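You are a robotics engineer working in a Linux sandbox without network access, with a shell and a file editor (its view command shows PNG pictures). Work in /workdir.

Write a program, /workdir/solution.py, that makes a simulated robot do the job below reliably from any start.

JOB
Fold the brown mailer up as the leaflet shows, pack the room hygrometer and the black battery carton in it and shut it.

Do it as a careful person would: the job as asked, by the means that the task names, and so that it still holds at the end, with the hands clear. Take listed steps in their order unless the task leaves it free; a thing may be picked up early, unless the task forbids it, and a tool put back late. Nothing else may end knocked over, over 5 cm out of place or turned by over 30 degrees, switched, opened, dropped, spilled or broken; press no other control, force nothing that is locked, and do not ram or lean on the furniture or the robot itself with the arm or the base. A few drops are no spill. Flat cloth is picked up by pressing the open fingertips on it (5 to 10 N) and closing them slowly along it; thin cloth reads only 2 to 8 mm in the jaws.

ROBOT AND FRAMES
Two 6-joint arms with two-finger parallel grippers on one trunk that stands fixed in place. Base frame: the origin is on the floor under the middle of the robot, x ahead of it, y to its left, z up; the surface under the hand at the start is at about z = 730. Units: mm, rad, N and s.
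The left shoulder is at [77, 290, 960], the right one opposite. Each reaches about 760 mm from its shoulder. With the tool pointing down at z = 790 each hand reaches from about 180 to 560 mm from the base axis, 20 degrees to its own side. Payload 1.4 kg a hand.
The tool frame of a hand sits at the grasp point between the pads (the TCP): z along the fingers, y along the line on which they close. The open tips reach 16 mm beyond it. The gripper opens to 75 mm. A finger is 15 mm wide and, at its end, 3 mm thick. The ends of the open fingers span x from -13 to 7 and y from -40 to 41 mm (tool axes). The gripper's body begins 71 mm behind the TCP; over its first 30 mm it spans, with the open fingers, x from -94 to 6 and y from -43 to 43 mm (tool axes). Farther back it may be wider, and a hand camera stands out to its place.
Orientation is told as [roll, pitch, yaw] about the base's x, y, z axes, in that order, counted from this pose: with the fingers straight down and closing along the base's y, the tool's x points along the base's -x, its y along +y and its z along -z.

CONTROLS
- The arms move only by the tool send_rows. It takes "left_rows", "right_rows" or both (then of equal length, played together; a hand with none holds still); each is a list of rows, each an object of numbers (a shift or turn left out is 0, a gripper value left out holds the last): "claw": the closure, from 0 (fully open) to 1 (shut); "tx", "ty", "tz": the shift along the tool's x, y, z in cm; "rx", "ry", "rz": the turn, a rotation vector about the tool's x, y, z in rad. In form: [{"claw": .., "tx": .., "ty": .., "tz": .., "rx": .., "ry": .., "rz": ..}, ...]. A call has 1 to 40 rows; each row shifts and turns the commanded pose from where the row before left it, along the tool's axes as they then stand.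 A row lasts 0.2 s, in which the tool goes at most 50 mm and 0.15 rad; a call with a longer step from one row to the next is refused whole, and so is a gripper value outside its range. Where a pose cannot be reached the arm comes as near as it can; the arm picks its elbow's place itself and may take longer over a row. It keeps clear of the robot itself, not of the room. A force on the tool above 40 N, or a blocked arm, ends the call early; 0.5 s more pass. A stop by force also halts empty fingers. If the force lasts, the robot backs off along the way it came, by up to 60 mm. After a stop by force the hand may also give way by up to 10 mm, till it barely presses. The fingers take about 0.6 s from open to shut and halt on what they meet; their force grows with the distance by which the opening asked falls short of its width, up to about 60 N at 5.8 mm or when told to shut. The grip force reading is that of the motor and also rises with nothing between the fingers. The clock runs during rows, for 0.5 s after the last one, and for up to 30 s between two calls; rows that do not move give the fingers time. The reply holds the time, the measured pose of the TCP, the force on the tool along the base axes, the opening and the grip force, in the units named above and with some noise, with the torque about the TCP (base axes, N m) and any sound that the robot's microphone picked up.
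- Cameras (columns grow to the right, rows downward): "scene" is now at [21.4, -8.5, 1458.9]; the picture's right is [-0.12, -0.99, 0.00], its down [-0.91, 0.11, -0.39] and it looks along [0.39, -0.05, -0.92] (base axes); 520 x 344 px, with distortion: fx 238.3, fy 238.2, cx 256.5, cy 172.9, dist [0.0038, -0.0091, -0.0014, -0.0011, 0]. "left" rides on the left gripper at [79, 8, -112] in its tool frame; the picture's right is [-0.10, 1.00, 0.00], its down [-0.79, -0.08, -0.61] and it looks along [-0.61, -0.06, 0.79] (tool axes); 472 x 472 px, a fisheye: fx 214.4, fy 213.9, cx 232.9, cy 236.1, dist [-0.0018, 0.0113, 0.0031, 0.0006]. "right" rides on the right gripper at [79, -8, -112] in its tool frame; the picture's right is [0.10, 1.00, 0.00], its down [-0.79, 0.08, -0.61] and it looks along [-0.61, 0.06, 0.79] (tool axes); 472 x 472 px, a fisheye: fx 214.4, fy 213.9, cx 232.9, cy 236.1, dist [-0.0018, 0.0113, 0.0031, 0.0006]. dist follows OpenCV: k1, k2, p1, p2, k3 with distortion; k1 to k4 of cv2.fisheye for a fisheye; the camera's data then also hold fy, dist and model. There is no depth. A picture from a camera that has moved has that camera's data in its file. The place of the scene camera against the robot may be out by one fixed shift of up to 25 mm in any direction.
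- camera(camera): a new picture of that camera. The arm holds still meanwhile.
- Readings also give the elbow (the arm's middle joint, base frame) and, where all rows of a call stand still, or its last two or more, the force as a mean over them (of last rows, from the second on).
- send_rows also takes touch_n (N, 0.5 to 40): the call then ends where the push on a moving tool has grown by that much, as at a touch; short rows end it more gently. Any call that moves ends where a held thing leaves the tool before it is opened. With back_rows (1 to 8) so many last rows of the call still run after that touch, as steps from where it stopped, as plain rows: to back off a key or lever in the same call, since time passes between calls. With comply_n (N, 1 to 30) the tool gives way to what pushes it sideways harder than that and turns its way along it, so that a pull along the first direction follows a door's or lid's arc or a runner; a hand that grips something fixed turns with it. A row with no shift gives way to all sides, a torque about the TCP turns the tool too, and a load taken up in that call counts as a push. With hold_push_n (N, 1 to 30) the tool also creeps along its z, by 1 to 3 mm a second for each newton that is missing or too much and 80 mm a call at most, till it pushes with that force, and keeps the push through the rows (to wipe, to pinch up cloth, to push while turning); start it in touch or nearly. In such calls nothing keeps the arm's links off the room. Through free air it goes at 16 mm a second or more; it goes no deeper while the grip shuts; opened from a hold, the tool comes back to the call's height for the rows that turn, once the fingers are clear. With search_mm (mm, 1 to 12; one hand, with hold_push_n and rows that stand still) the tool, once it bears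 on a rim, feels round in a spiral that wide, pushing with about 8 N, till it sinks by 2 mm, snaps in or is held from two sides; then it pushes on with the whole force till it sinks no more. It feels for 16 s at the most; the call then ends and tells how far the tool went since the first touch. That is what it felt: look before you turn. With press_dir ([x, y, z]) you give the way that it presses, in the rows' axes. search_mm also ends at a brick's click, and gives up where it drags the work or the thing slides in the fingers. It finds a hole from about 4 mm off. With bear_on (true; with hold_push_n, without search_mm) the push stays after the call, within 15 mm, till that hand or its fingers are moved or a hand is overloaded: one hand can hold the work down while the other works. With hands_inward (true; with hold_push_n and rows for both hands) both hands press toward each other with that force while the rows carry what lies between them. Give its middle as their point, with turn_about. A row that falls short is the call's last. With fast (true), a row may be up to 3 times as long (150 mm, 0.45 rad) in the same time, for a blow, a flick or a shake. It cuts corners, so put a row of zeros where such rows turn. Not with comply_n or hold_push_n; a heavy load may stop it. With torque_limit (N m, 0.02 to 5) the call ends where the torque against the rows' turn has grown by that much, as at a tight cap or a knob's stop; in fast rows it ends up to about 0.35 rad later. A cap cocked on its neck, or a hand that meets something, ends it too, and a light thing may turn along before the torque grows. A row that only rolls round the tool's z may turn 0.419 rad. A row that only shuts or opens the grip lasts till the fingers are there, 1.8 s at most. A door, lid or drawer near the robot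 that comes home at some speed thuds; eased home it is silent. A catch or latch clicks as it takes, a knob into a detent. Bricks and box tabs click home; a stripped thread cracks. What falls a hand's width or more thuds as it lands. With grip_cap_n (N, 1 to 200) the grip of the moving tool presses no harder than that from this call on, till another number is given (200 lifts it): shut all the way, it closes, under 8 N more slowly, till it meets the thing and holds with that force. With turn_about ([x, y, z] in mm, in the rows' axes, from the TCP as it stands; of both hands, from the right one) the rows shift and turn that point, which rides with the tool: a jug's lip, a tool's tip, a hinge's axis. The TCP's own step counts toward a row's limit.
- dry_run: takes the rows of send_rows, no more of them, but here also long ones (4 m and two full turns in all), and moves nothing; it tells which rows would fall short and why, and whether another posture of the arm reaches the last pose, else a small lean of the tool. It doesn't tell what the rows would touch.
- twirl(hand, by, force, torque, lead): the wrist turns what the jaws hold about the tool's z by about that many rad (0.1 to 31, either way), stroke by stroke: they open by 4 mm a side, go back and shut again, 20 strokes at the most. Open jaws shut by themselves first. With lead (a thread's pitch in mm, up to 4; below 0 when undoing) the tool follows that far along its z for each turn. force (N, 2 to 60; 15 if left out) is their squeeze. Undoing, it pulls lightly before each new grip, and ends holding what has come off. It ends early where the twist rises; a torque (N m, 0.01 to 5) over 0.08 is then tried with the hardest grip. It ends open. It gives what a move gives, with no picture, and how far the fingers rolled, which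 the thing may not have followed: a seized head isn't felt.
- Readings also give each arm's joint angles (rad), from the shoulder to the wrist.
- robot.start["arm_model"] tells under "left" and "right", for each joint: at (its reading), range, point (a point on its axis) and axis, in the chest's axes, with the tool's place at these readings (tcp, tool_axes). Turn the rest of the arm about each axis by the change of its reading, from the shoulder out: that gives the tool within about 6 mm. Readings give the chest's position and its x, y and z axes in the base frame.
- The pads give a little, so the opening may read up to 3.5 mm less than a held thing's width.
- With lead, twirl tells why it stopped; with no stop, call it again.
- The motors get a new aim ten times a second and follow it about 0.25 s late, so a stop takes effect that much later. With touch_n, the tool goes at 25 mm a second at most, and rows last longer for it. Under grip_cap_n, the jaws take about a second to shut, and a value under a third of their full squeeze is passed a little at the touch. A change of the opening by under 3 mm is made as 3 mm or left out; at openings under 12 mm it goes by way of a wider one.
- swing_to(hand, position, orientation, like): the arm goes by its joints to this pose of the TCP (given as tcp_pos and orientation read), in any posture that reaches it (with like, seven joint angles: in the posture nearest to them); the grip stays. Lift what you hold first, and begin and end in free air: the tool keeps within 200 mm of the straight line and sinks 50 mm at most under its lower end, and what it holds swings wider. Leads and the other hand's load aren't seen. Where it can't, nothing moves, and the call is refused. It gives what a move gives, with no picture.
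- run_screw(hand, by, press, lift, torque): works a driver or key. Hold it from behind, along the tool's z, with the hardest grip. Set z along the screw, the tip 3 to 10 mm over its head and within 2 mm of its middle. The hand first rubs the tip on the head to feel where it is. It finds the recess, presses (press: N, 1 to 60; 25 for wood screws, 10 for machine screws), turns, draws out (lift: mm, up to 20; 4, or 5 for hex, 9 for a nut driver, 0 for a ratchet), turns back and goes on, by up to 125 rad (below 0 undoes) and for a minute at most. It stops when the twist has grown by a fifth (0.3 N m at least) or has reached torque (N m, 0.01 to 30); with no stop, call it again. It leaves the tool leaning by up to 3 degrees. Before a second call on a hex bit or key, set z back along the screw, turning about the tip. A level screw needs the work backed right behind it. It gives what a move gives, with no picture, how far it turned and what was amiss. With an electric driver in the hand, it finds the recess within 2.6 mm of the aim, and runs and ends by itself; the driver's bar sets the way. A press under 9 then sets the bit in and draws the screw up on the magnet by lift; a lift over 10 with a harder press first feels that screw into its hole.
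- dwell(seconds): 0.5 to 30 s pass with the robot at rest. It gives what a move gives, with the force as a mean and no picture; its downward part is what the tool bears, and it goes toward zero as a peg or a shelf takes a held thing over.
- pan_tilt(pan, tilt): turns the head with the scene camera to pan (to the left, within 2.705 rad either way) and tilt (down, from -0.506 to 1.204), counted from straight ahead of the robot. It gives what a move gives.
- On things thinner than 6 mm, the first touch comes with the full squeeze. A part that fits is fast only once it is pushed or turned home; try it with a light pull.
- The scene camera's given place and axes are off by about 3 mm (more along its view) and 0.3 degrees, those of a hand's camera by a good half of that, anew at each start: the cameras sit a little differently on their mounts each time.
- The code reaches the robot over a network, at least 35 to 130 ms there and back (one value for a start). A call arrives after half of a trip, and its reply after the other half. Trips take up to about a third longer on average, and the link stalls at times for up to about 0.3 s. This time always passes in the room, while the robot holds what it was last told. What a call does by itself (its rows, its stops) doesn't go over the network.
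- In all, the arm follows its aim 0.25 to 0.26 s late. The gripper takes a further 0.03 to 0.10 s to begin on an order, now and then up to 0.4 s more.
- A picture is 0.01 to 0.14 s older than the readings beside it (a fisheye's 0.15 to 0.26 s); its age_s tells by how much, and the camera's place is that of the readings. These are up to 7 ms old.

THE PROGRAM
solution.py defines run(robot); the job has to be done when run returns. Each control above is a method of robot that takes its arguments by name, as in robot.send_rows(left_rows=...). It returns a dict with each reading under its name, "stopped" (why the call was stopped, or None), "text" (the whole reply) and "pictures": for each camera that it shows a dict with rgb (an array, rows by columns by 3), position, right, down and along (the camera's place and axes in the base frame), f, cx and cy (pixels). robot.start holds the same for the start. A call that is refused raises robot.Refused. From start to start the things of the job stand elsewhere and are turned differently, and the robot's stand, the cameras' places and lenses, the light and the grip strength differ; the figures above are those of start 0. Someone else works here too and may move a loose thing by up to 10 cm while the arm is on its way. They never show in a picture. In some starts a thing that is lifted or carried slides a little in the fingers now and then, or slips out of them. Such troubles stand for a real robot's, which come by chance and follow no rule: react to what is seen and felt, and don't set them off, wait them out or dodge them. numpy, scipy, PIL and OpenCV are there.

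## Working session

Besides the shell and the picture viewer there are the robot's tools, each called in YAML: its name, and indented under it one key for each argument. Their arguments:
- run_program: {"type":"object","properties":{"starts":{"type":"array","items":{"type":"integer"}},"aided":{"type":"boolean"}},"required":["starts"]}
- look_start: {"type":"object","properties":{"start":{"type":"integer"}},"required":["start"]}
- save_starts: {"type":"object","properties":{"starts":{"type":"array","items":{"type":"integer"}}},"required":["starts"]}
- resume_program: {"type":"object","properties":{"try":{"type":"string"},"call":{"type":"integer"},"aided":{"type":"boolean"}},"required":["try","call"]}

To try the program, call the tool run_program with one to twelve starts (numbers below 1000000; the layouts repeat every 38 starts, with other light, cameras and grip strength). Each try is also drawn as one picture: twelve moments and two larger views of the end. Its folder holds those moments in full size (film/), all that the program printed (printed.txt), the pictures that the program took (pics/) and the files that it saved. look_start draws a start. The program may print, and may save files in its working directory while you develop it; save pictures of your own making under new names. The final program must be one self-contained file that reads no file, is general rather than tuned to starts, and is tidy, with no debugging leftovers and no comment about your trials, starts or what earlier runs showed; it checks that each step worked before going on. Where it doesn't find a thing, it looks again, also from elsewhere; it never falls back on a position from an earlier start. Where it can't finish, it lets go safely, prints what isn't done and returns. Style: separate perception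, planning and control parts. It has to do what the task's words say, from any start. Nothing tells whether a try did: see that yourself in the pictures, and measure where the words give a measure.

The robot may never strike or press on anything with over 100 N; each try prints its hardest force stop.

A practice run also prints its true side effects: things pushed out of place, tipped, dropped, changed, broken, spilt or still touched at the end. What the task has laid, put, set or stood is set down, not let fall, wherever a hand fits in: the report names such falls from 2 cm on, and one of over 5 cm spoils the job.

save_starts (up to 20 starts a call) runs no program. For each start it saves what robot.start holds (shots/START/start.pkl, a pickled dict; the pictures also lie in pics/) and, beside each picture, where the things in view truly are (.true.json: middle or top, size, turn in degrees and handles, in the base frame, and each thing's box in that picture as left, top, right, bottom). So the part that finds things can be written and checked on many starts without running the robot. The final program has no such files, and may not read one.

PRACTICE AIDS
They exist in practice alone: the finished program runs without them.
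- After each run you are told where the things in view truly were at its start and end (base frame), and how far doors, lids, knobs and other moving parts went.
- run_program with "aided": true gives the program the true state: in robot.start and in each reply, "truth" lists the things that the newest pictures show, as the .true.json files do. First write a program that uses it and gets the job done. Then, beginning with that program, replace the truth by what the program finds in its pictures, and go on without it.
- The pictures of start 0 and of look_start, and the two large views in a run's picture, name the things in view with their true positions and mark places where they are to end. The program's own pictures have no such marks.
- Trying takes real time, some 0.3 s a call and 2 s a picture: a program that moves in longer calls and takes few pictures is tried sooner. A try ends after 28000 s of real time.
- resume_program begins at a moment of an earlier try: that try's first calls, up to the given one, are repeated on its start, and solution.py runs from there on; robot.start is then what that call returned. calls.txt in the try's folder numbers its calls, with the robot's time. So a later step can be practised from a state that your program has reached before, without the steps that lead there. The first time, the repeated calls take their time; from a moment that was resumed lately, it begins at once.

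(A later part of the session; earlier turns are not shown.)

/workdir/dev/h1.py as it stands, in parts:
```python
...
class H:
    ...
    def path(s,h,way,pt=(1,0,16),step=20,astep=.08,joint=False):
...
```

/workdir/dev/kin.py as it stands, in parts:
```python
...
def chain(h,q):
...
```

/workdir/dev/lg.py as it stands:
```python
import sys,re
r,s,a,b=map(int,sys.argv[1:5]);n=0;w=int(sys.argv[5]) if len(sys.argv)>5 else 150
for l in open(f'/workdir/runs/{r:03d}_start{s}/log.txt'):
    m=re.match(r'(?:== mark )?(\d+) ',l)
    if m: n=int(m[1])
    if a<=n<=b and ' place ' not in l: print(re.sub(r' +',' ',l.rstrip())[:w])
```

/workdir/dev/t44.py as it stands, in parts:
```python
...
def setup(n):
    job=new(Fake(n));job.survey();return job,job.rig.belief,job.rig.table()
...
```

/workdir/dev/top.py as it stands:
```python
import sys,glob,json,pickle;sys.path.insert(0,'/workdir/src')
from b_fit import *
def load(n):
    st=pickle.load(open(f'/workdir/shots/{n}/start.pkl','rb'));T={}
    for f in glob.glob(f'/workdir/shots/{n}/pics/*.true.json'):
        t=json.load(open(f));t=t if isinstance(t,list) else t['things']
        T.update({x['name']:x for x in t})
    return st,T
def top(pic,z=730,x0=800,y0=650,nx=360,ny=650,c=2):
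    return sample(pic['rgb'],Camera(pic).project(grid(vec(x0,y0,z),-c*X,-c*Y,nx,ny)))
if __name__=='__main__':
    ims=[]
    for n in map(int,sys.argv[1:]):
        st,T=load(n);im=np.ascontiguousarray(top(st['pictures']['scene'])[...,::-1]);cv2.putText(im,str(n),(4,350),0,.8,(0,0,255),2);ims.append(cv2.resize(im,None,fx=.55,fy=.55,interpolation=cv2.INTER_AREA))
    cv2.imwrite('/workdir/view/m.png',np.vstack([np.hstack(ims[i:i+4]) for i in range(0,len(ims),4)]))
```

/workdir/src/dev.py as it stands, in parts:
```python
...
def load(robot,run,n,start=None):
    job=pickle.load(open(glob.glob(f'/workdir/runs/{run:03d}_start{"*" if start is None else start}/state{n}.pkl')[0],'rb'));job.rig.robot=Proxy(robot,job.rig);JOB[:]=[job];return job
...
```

```bash
cd /workdir; python3 dev/lg.py 103 12 272 284 190; echo; grep '== mark\| place ' runs/103_start29/log.txt | cut -c1-110 | head -40; n=$(grep -n -m1 '!!' runs/103_start29/log.txt | cut -d: -f1); sed -n "$((n-14)),$((n))p" runs/103_start29/log.txt | cut -c1-220
```

```text
272 clamp_ears:337 r 104,0,4 e1,-1,-2 F-3,-1,12 g2/60 box-3,5,1,y1
273 let_go:35 l -97,-17,83 e-3,1,1 F1,3,-2 g75 box-3,5,1,y1 lbe=88
274 look_along:306 l -161,-23,118 e0,-2,-1 F2,-4,0 g75 box-3,5,1,y1
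275 LOOK l q0.66 c5 n61 s39,14,6,38 tip -157,-23,118 box-2,5,1,y1 F~87(88) B~86(86) rt~4(1)/0.0 ri~-4(-0)/0.0 lfe~92(83) lt~5(0)/0.5 li~-3(0)/0.6
== mark 275 roll_wall 369,9,-104 t601
276 reach_under:229 l -263,-8,54 e-1,0,-2 F2,-2,1 g75 box-2,5,1,y1
277 LOOK l q0.58 c3 n69 tip -262,-6,54 box-2,5,1,y1 rt~4(1)/0.0 ri~-4(-0)/0.0 lfe~92(83) lt~5(0)/0.2 li~-3(0)/0.7
278 reach_under:230 l -265,-8,45 e0,0,0 F3,-1,1 g0/44 box-2,5,1,y1
279 reach_under:232 l -268,-10,22 e2,-2,0 F3,-2,1 g0/44 box-2,5,1,y1
280 reach_under:233 r 120,1,6 e15,1,-1 r0,-3,-1 F-1,0,5 g2/60 box15,7,10,y-1,t5 ro=5
281 reach_under:234 l -214,-11,9 e1,-3,-2 F-2,2,-2 g0/45 box15,8,10,y-1,t5
282 reach_under:235 r 119,-1,5 e14,-1,-2 F5,-3,12 g2/60 box15,8,1,y-1 li=3 lo=8 lt=4 ro=1
283 roll_wall:364 r 113,4,6 e9,4,0 F4,-1,4 g2/60 box9,11,2,y-1 ['stopped in row 2 (right hand): the arm was blocked; the comm']
284 roll_wall:364 l -223,-6,7 e-8,2,-4 F-2,0,0 g0/45 r 112,3,6 e7,3,0 F4,0,3 g2/60 box8,11,2,y-1 lo=6 ['stopped in row 4 (right hand): the arm was blocked; the comm']
!! Trouble in rolling one side wall: stopped in row 4 (right hand): the arm was blocked; the commanded pose is now the measured one ['first_wall:102', 'roll_wall:364', 'move:194', 'play:176'

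== mark 0 survey 0,0,0 t0
== mark 3 raise_front 269,124,-63 t3
   raise_front:56 place 320,40,-115 cost 0+9 here 269,124,-63 35+316 edge 108
   raise_front:56 place 320,-40,-65 cost 5+9 here 269,124,-63 0+161 edge 108
   better_plac:20 place 320,40,-115 cost 0+9 here 269,124,-63 35+316 edge 108
   better_plac:20 place 320,20,-115 cost 0+10 here 290,33,-105 0+160 edge 108
   better_plac:20 place 320,20,-115 cost 0+9 here 326,17,-115 4+16 edge 108
   better_plac:20 place 320,20,-115 cost 0+9 here 325,26,-117 2+32 edge 108
   better_plac:20 place 320,20,-115 cost 0+9 here 324,22,-116 2+23 edge 108
   better_plac:20 place 320,20,-115 cost 0+8 here 324,22,-117 2+22 edge 108
   better_plac:20 place 320,20,-115 cost 0+9 here 324,22,-116 0+23 edge 108
   better_plac:20 place 320,20,-115 cost 0+9 here 324,22,-116 0+22 edge 108
== mark 76   pinch_front 324,22,-116 t134
   better_plac:20 place 320,20,-115 cost 0+7 here 327,16,-118 0+43 edge 108
   better_plac:20 place 320,20,-115 cost 0+8 here 329,16,-117 2+38 edge 108
   better_plac:20 place 320,20,-115 cost 0+9 here 327,27,-118 0+48 edge 108
   better_plac:20 place 320,20,-115 cost 0+9 here 324,23,-117 0+35 edge 108
   better_plac:20 place 320,20,-115 cost 0+10 here 324,23,-117 0+36 edge 108
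   better_plac:20 place 320,20,-115 cost 0+10 here 324,23,-117 0+38 edge 108
   better_plac:20 place 320,20,-115 cost 0+10 here 324,23,-117 0+38 edge 108
   better_plac:20 place 320,20,-115 cost 0+10 here 324,23,-117 1+38 edge 108
== mark 162   pinch_front 324,23,-117 t273
== mark 175 set_front 328,15,-118 t303
   better_plac:20 place 320,20,-115 cost 0+11 here 328,15,-118 2+66 edge 108
   better_plac:20 place 320,20,-115 cost 0+10 here 327,17,-117 0+46 edge 108
   better_plac:20 place 320,20,-115 cost 0+10 here 326,18,-117 0+42 edge 108
   better_plac:20 place 320,20,-115 cost 0+10 here 326,18,-117 0+43 edge 108
   better_plac:20 place 320,20,-115 cost 0+10 here 325,25,-117 1+43 edge 108
   better_plac:20 place 320,20,-115 cost 0+10 here 325,24,-117 1+44 edge 108
   better_plac:20 place 320,20,-115 cost 0+10 here 323,23,-117 1+37 edge 108
   better_plac:20 place 320,20,-115 cost 0+10 here 324,23,-117 1+37 edge 108
== mark 248   press_front 323,22,-117 t420
   better_plac:20 place 320,20,-115 cost 0+11 here 325,19,-117 0+55 edge 108
   better_plac:20 place 320,20,-115 cost 0+10 here 325,17,-116 1+30 edge 108
== mark 264   press_front 325,17,-116 t457
== mark 270 first_ears 322,17,-116 t472
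   better_plac:20 place 330,-40,-80 cost 7+9 here 323,15,-116 0+279 edge 108
   better_plac:20 place 330,-40,-80 cost 7+9 here 333,-42,-81 10+6 edge 108
== mark 302 first_ears 338,-35,-80 t544
   better_plac:20 place 340,-60,-80 cost 10+5 here 338,-35,-80 26+6 edge 108
276 hold_front:188 l -71,-69,25 e1,-2,-3 F0,1,12 g2/56 box-4,7,2,y0   
   better_plac:20 place 330,-40,-80 cost 7+9 here 323,15,-116 0+279 edge 108
277 shift:29 r 469,170,242 e1,0,2 F0,0,-1 g75 box-4,7,2,y0   
278 carry:132 l 24,-67,25 e-4,-2,-3 F-3,-2,16 g2/56 box36,34,2,y35  [carton 302,128,8,y41]  
279 LOOK l q0.53 c1 n70 tip -76,-68,28 box-9,6,2,y-0  F~91(89)
   better_plac:20 place 330,-40,-80 cost 7+9 here 333,-42,-81 10+6 edge 108
280 fold_front_:242 r 148,-84,112 e2,0,0 F1,1,1 g75 box-9,6,2,y-0   
281 LOOK r q0.53 c11 n107 tip 159,-92,112 box-3,1,2,y0 
282 fold_front_:244 r 147,-88,23 e1,-3,0 F1,0,1 g0/41 box-3,1,2,y0 rfe=0  
283 fold_front_:245 r 62,-48,24 e0,5,1 F-1,4,0 g0/42 box-3,3,2,y0 rfe=164  
284 fold_front_:246 r 130,-30,22 e1,-2,-1 F-1,0,1 g0/42 box-3,3,2,y0 rfe=86  
285 fold_front_:247 r 145,-30,102 e2,-2,-1 F-1,1,-2 g75 box-3,3,2,y0   
286 LOOK r q0.50 c3 n113 s27,22,18,21 tip 146,-32,102 box-1,2,2,y-0  rfe~87(86)/0.7
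287 reach_under:229 r 182,85,62 e-5,-8,7 r-2,-2,1 F1,2,0 g75 box-1,2,2,y-0   ['the right forearm leant on something, up to 14 N', 'stopped in row 8 (right hand): the arm was blocked; the comm']
!! Trouble in folding the ears of one side: stopped in row 8 (right hand): the arm was blocked; the commanded pose is now the measured one ['first_ears:85', 'fold_ears:79', '<genexpr>:79', 'fold_back_ear:256']
```

```bash
cd /workdir; ls runs/103_start29/film | head -20; python3 - <<'E'
import pickle,cv2,numpy as np,glob,sys
sys.path.insert(0,'/workdir/src')
from dev import *
d='runs/103_start29/'
print(sorted(glob.glob(d+'pic2[89]*')))
a=pickle.load(open(d+'pic003s.pkl','rb'))
for k,t in a['things'].items():
    if not k.startswith('brown'): print(k,t.get('centre'),t.get('size'))
ims=[cv2.resize(a['pic']['rgb'],None,fx=2,fy=2,interpolation=cv2.INTER_CUBIC)[:688]]
b=pickle.load(open(d+'pic286r.pkl','rb'));ims.append(cv2.resize(b['pic']['rgb'],(688,688)))
cv2.imwrite('view/a.jpg',np.hstack(ims)[...,::-1])
J=[]
with open(d+'joints.pkl','rb') as f:
    while True:
        try: J.append(pickle.load(f))
        except EOFError: break
for j in J:
    if j[0] in(287,) : print(j[0],j[2],chain(j[2],j[6])[2].round(),chain(j[2],j[6])[0].round())
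E
grep -h '!!' runs/103_start29/log.txt | cut -c1-330
```

```text
00_0s.png
01_35s.png
02_72s.png
03_98s.png
04_126s.png
05_179s.png
06_222s.png
07_310s.png
08_386s.png
09_483s.png
10_623s.png
11_671s.png
['runs/103_start29/pic281r.pkl', 'runs/103_start29/pic286r.pkl', 'runs/103_start29/pic296s.pkl', 'runs/103_start29/pic298l.pkl']
room hygrometer [280.0, 402.0, 740.0] [54.0, 78.0, 20.0]
black battery carton [270.0, -261.0, 738.0] [52.0, 60.0, 17.0]
blue plug [374.0, -400.0, 736.0] [14.0, 12.0, 49.0]
shield roof [395.0, 548.0, 738.0] [116.0, 58.0, 16.0]
red plug [413.0, -428.0, 736.0] [12.0, 12.0, 50.0]
yellow plug [452.0, -400.0, 736.0] [14.0, 12.0, 49.0]
spacer [428.0, 650.0, 743.0] [13.0, 13.0, 14.0]
thumb nut [468.0, 580.0, 737.0] [21.0, 20.0, 14.0]
287 right [[  60. -300.  960.]
 [  80. -301.  960.]
 [ 302. -310. 1103.]
 [ 531. -319.  996.]
 [ 516. -319.  924.]
 [ 516. -319.  924.]] [ 453. -210.  806.]
!! Trouble in folding the ears of one side: stopped in row 8 (right hand): the arm was blocked; the commanded pose is now the measured one ['first_ears:85', 'fold_ears:79', '<genexpr>:79', 'fold_back_ear:256']
!! Trouble in folding the ears of one side: stopped in row 12 (right hand): the force on the tool passed its limit at 83 N (the readings are from after the stop); the commanded pose is now the measured o ['first_ears:85', 'fold_ears:79', '<genexpr>:79', 'fold_back_ear:256']
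!! Trouble in folding the ears of one side: stopped in row 13 (right hand): the arm was blocked (forearm on something outside); the commanded pose is now the measured one ['first_ears:85', 'fold_ears:79', '<genexpr>:79', 'fold_back_ear:256']
!! Trouble in folding the ears of one side: stopped in row 12 (right hand): the force on the tool passed its limit at 40 N (the readings are from after the stop); the commanded pose is now the measured o ['first_ears:85', 'fold_ears:79', '<genexpr>:79', 'fold_back_ear:256']
!! Not done: folding the ears of one side; folding the ears of the other side; rolling one side wall; rolling the other side wall; packing the hygrometer; packing the battery carton; folding the lid's wi 
```

View /workdir/view/a.jpg

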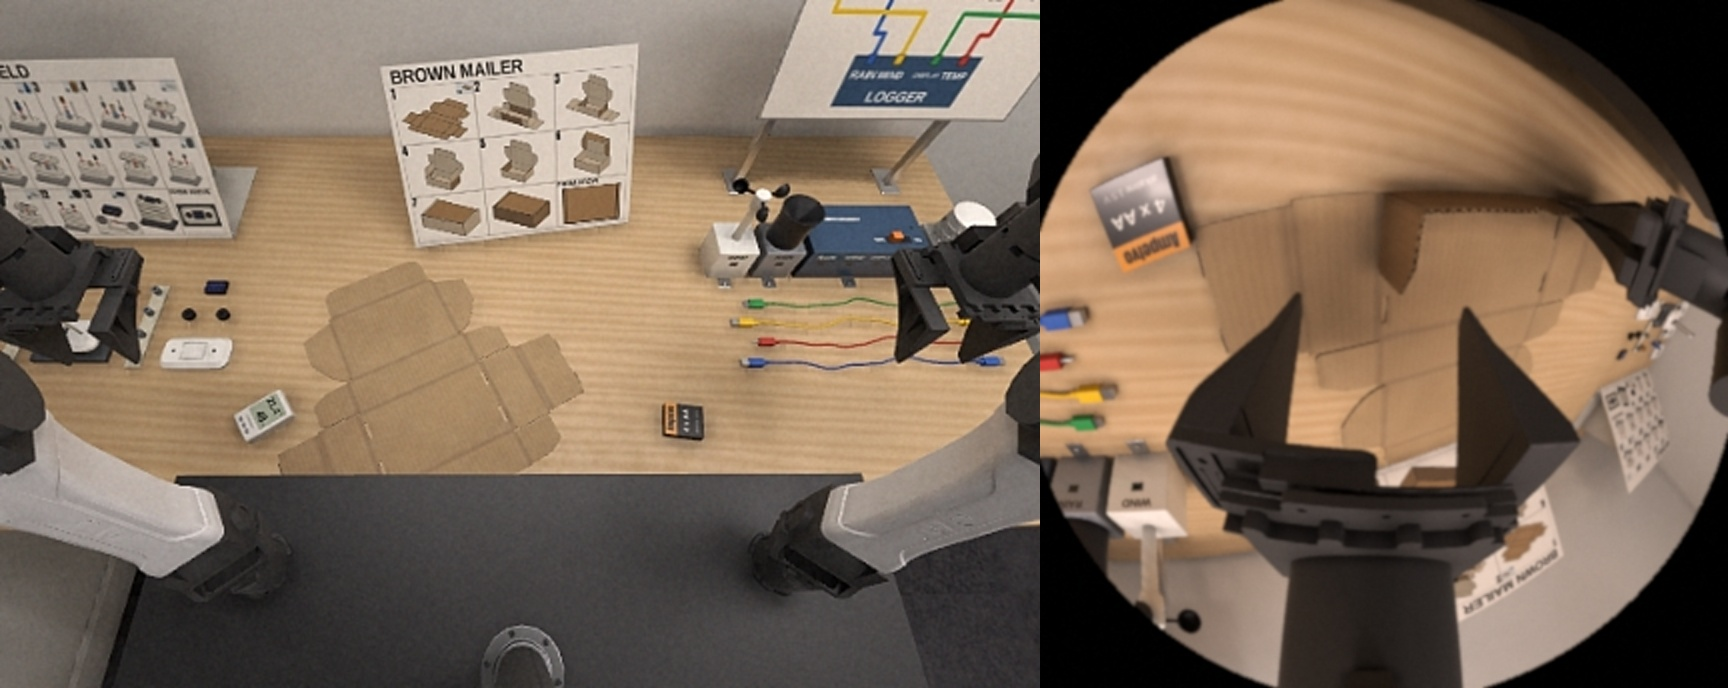

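```bash
cd /workdir; cat src/c_find.py; cat dev/off.py dev/t45.py
```

```text
from b_fit import *

# ============================================================================================
# Perception: finding the blank, the items and the free table in a view from above
# ============================================================================================


WHOLE_TABLE = (100, -640, 2), 4, (190, 330)


class TopView:
    """A picture laid onto a level plane above the table, rows along x and columns along y. Its layers
    are the warmth, the greenness and the lightness of each cell, counted from the table's."""

    def __init__(self, camera, rgb, corner, cell, shape):
        self.corner, self.cell, self.eye = vec(*corner), cell, camera.position
        pixels = camera.project(grid(self.corner, cell * X, cell * Y, *shape))
        logs = np.log(sample(cv2.GaussianBlur(rgb.astype(np.float32), (0, 0), 0.6), pixels) + 4)
        red, green, blue = logs.transpose(2, 0, 1)
        layers = np.dstack([red - blue, green - (red + blue) / 2, logs.mean(2)])
        lit = layers[layers[..., 2] >= np.percentile(layers[..., 2], 50)]
        self.layers = layers - np.median(lit[lit[:, 0] >= np.percentile(lit[:, 0], 40)], axis=0)

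    def place(self, row, column):
        return self.corner[:2] + self.cell * vec(row, column)

    def cells(self, points):
        return (points - self.corner[:2]) / self.cell

    def bare(self):
        """Cells that have the colour of wood or card."""
        warmth, green, light = cv2.GaussianBlur(self.layers, (0, 0), 0.7).transpose(2, 0, 1)
        return (np.abs(warmth - 0.08) < 0.28) & (np.abs(green) < 0.12) & (light > -0.9)


def paint(image, outline, colour, cell):
    """Fills an outline, given in mm from the image's middle."""
    corners = np.round((np.array(outline)[:, ::-1] / cell + len(image) // 2) * 16).astype(np.int32)
    return cv2.fillPoly(image, [corners], colour, cv2.LINE_AA, 4)


def flat_turn(angle):
    return about(UP, angle)[:2, :2]


def blank_guesses(top, count=4):
    """Likely poses (x, y, yaw) of the flat blank: it is darker than the table, its creases more so."""
    bare = cv2.erode(top.bare().astype(np.float32), np.ones((3, 3)))
    light = top.layers[..., 2]
    local = cv2.GaussianBlur(light * bare, (0, 0), 10 / top.cell) / (cv2.GaussianBlur(bare, (0, 0), 10 / top.cell) + 1e-3)
    detail, size, found = np.tanh((light - local) / 0.04) * bare, 2 * int(350 / top.cell) + 1, []
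    for yaw in range(-180, 180, 3):
        drawing = np.zeros((size, size), np.uint8)
        for _, outline in PANELS.values():
            paint(drawing, np.array(outline) @ flat_turn(yaw).T, 200, top.cell)
        for name in FOLDS:
            outline = PANELS[name][1]
            paint(drawing, np.array([outline[0], outline[-1]]) @ flat_turn(yaw).T, 255, top.cell)
        shade = -drawing.astype(np.float32)
        kernel = cv2.GaussianBlur(shade, (0, 0), 2.5 / top.cell) - cv2.GaussianBlur(shade, (0, 0), 10 / top.cell)
        match = cv2.filter2D(detail, -1, kernel, borderType=cv2.BORDER_CONSTANT)
        found.append((match.max(), *top.place(*np.unravel_index(match.argmax(), match.shape)), yaw))
    guesses = []
    for _, x, y, yaw in sorted(found, reverse=True):
        if all(np.hypot(x - a, y - b) > 30 or abs(wrapped(yaw - c)) > 10 for a, b, c in guesses):
            guesses.append((x, y, yaw))
    return guesses[:count]


class Item:
    """A thing to pack: its size, its colour and the printed patch on its face, as top view layers."""

    WEIGHTS = np.float32([1, 2.5, 0.35])

    def __init__(self, name, size, colour, patch, patch_colour):
        self.name, self.size, self.colour, self.patch, self.patch_colour = name, size, colour, patch, patch_colour

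    def drawing(self, yaw, skew, cell):
        """The item from above; skew is how far its foot seems to lie from its top."""
        def corners(half, low, high):
            return np.array([(-half, low), (half, low), (half, high), (-half, high)]) @ flat_turn(yaw).T

        def cover(outline):
            return paint(np.zeros((size, size), np.uint8), outline, 255, cell)[..., None] / np.float32(255)

        size, (width, length, _) = 2 * int(62 / cell) + 1, self.size
        face = corners(width / 2 - cell / 2, cell / 2 - length / 2, length / 2 - cell / 2)
        whole = cv2.convexHull(np.float32([*face, *(face + skew)]))[:, 0]
        image = cover(whole) * np.float32(self.colour)
        image += cover(corners(*self.patch)) * (np.float32(self.patch_colour) - np.float32(self.colour))
        return cv2.GaussianBlur(image * self.WEIGHTS, (0, 0), 2 / cell)

    def shows_print(self, top, spot):
        """Whether the patch's hue differs from the rest of the face as it should."""
        def hue(along):
            points = np.array([(a, b) for a in range(-16, 17, 4) for b in along]) @ flat_turn(spot[2]).T + spot[:2]
            return np.median(sample(np.float32(top.layers[..., :2]), top.cells(points)[None, :, ::-1])[0], axis=0)

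        _, low, high = self.patch
        wanted = (vec(*self.patch_colour) - self.colour)[:2]
        return (hue(range(low + 3, high - 2, 3)) - hue(range(3 - self.size[1] // 2, low - 2, 3))) @ wanted > 0.2 * wanted @ wanted

    def find(self, top, yaws):
        """The best match (x, y, yaw) in a top view at the height of the item's face, or None."""
        middle = top.place(*(vec(*top.layers.shape[:2]) / 2))
        skew = (top.eye[:2] - middle) * self.size[2] / top.eye[2]
        image = np.clip(top.layers, (-0.5, -0.2, -1), (0.7, 0.2, 0.4)).astype(np.float32) * self.WEIGHTS
        size = len(self.drawing(0, skew, top.cell))
        window = cv2.getStructuringElement(cv2.MORPH_ELLIPSE, (size, size)).astype(np.float32)
        window /= window.sum()
        variance = (cv2.filter2D(image**2, -1, window) - cv2.filter2D(image, -1, window) ** 2).sum(2)
        matches = []
        for yaw in yaws:
            drawing = self.drawing(yaw, skew, top.cell)
            drawing -= (drawing * window[..., None]).sum((0, 1))
            kernel = drawing * window[..., None] / np.sqrt((drawing**2 * window[..., None]).sum())
            match = sum(cv2.filter2D(image[..., k], -1, kernel[..., k]) for k in range(3)) / np.sqrt(variance + 0.004)
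            matches.append((match.max(), *top.place(*np.unravel_index(match.argmax(), match.shape)), yaw))
        spots = [vec(*spot) for score, *spot in sorted(matches, reverse=True) if score > 0.45]
        return next((spot for spot in spots if self.shows_print(top, spot)), None)


HYGROMETER = Item("room hygrometer", (54, 78, 20), (-0.42, -0.07, 0.2), (21, -12, 33), (-0.42, 0.06, -0.1))
CARTON = Item("black battery carton", (52, 60, 17), (-0.45, -0.08, -0.8), (25, 13, 29), (0.6, 0.04, -0.25))


class Table:
    """The table's front edge, and how far each spot lies from anything that stands on the table."""

    def __init__(self, top, outline):
        self.top = top
        bare = cv2.morphologyEx(top.bare().astype(np.uint8), cv2.MORPH_CLOSE, np.ones((2, 2)))
        labels = cv2.connectedComponents(cv2.morphologyEx(bare, cv2.MORPH_OPEN, np.ones((3, 3))))[1]
        free = labels == 1 + np.bincount(labels.ravel(), minlength=2)[1:].argmax()
        middle = free[:, free.shape[1] // 3:-free.shape[1] // 3]
        first = int((middle.mean(1) > 0.5).argmax())
        self.edge = min(top.place(first, 0)[0], outline[:, 0].min() + 15)
        free[:first + 4] = True
        inside, outside = (cv2.distanceTransform(np.uint8(mask), cv2.DIST_L2, 5) for mask in (free, ~free))
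        self.distance = top.cell * (inside - outside)

    def room(self, points):
        cells = np.clip(np.round(self.top.cells(points)).astype(int), 0, np.array(self.distance.shape) - 1)
        return self.distance[cells[..., 0], cells[..., 1]]
import os,sys;os.environ['OFF']='1';sys.path.insert(0,'/workdir/src')
from dev import *
from top import load as shot
class Fake:
    Refused=KeyError
    def __init__(s,n):
        s.start,T=shot(n);s.start['truth']=list(T.values())
        for f in sorted(glob.glob("/workdir/runs/*_start*/pic003s.pkl")):
            if int(f.split('_start')[1].split('/')[0])%38==n: s.start['pictures']['scene']=pickle.load(open(f,'rb'))['pic']
    def pan_tilt(s,**k): return {}
f_steps.grip=g_job.grip=lambda *a,**k:None
Dev.torque=lambda s,h:np.zeros(3)
_pick=f_steps.pick
def pick(rig,*a):
    g=Dev.gap;Dev.gap=lambda s,h:53
    try: return _pick(rig,*a)
    finally: Dev.gap=g;PACKED.add(a[1].name)
g_job.pick=pick
_seat=g_job.seat_wall
for n in map(int,sys.argv[1:]):
    say('#',n);PACKED.clear();t=time.time()
    guard(lambda r:new(r).run())(Fake(n))
from t44 import *
for n in map(int,sys.argv[1:]):
  job,b,table=setup(n);print('#',n,table.edge)
  for name,nd in [(f'{f.__name__[:5]} {h[0]}',f(h)) for f in (pinch_needs,ear_needs) for h in SIDE]+[(f.__name__[:5],f()) for f in (raise_needs,roll_needs,shut_needs)]:
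    c,pl=nd.best_place(table,b);print(name,f3(pl),f'c{c:.0f} room {table.room(placed(nd.footprint,pl)).min():.0f}',*(parts(b,pl,h,k) for h,k in nd.poses[:8]))
```

```bash
cd /workdir; cat dev/t44.py; cat > dev/t50.py <<'E'
from t44 import *
ims=[]
for n in (29,12,24,16):
  job,b,table=setup(n);top=table.top
  d=table.distance;im=np.dstack([np.clip(128+top.layers[...,k]*(-150,300,120)[k],0,255) for k in (0,1,2)]).astype(np.uint8)
  im=np.uint8(np.clip(150+top.layers[...,2]*100,0,255))[...,None].repeat(3,2);im[d<0,2]=255
  for x in range(100,860,100): im[(x-100)//4,::3]=(255,0,0)
  for y in range(-600,680,100): im[::3,(y+640)//4]=(255,0,0)
  ims.append(cv2.resize(im[::-1,::-1],None,fx=2.5,fy=2.5,interpolation=cv2.INTER_NEAREST));print(n,table.edge)
cv2.imwrite('/workdir/view/a.jpg',np.vstack([np.hstack(ims[:2]),np.hstack(ims[2:])]))
E
cd dev; python3 t50.py
```

```text
import os,sys;os.environ['OFF']='1';sys.path.insert(0,'/workdir/src');sys.path.insert(0,'/workdir/dev')
from dev import *
from top import load as shot
class Fake:
    Refused=KeyError
    def __init__(s,n):
        s.start,T=shot(n);s.start['truth']=list(T.values());s.real=False
        for f in sorted(glob.glob("/workdir/runs/*_start*/pic003s.pkl")):
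            if int(f.split('_start')[1].split('/')[0])%38==n: s.start['pictures']['scene']=pickle.load(open(f,'rb'))['pic'];s.real=True
    def pan_tilt(s,**k): return {}
def setup(n):
    job=new(Fake(n));job.survey();return job,job.rig.belief,job.rig.table()
def parts(belief,place,hand,key):
    box = about(UP, place[2]);axes = box @ key.axes
    q=solve_joints(hand,vec(*place[:2], TABLE_Z) + box @ key.p - axes @ key.tip,axes)
    if q is None: return 'none'
    m=np.minimum(q-JOINT_LOW,JOINT_HIGH-q);return f'{trunk_gap(hand,*chain(hand,q)[:2])[0]:.0f}/j{m.argmin()+1}:{200*joint_margin(q):.0f}'
if __name__=='__main__':
  job,b,table=setup(29);nd=pinch_needs('left')
  for yaw in range(-90,-171,-10):
    for y in (40,80,120,160):
        xs=[x for x in range(280,460,5) if table.room(placed(BLANK,vec(x,y,yaw))).min()>=12]
        if xs: pl=vec(max(xs),y,yaw);print(f3(pl),*(parts(b,pl,h,k) for h,k in nd.poses))
29 112.96367022176605
12 120.96367022176605
24 208.0
16 192.89031627982027
```

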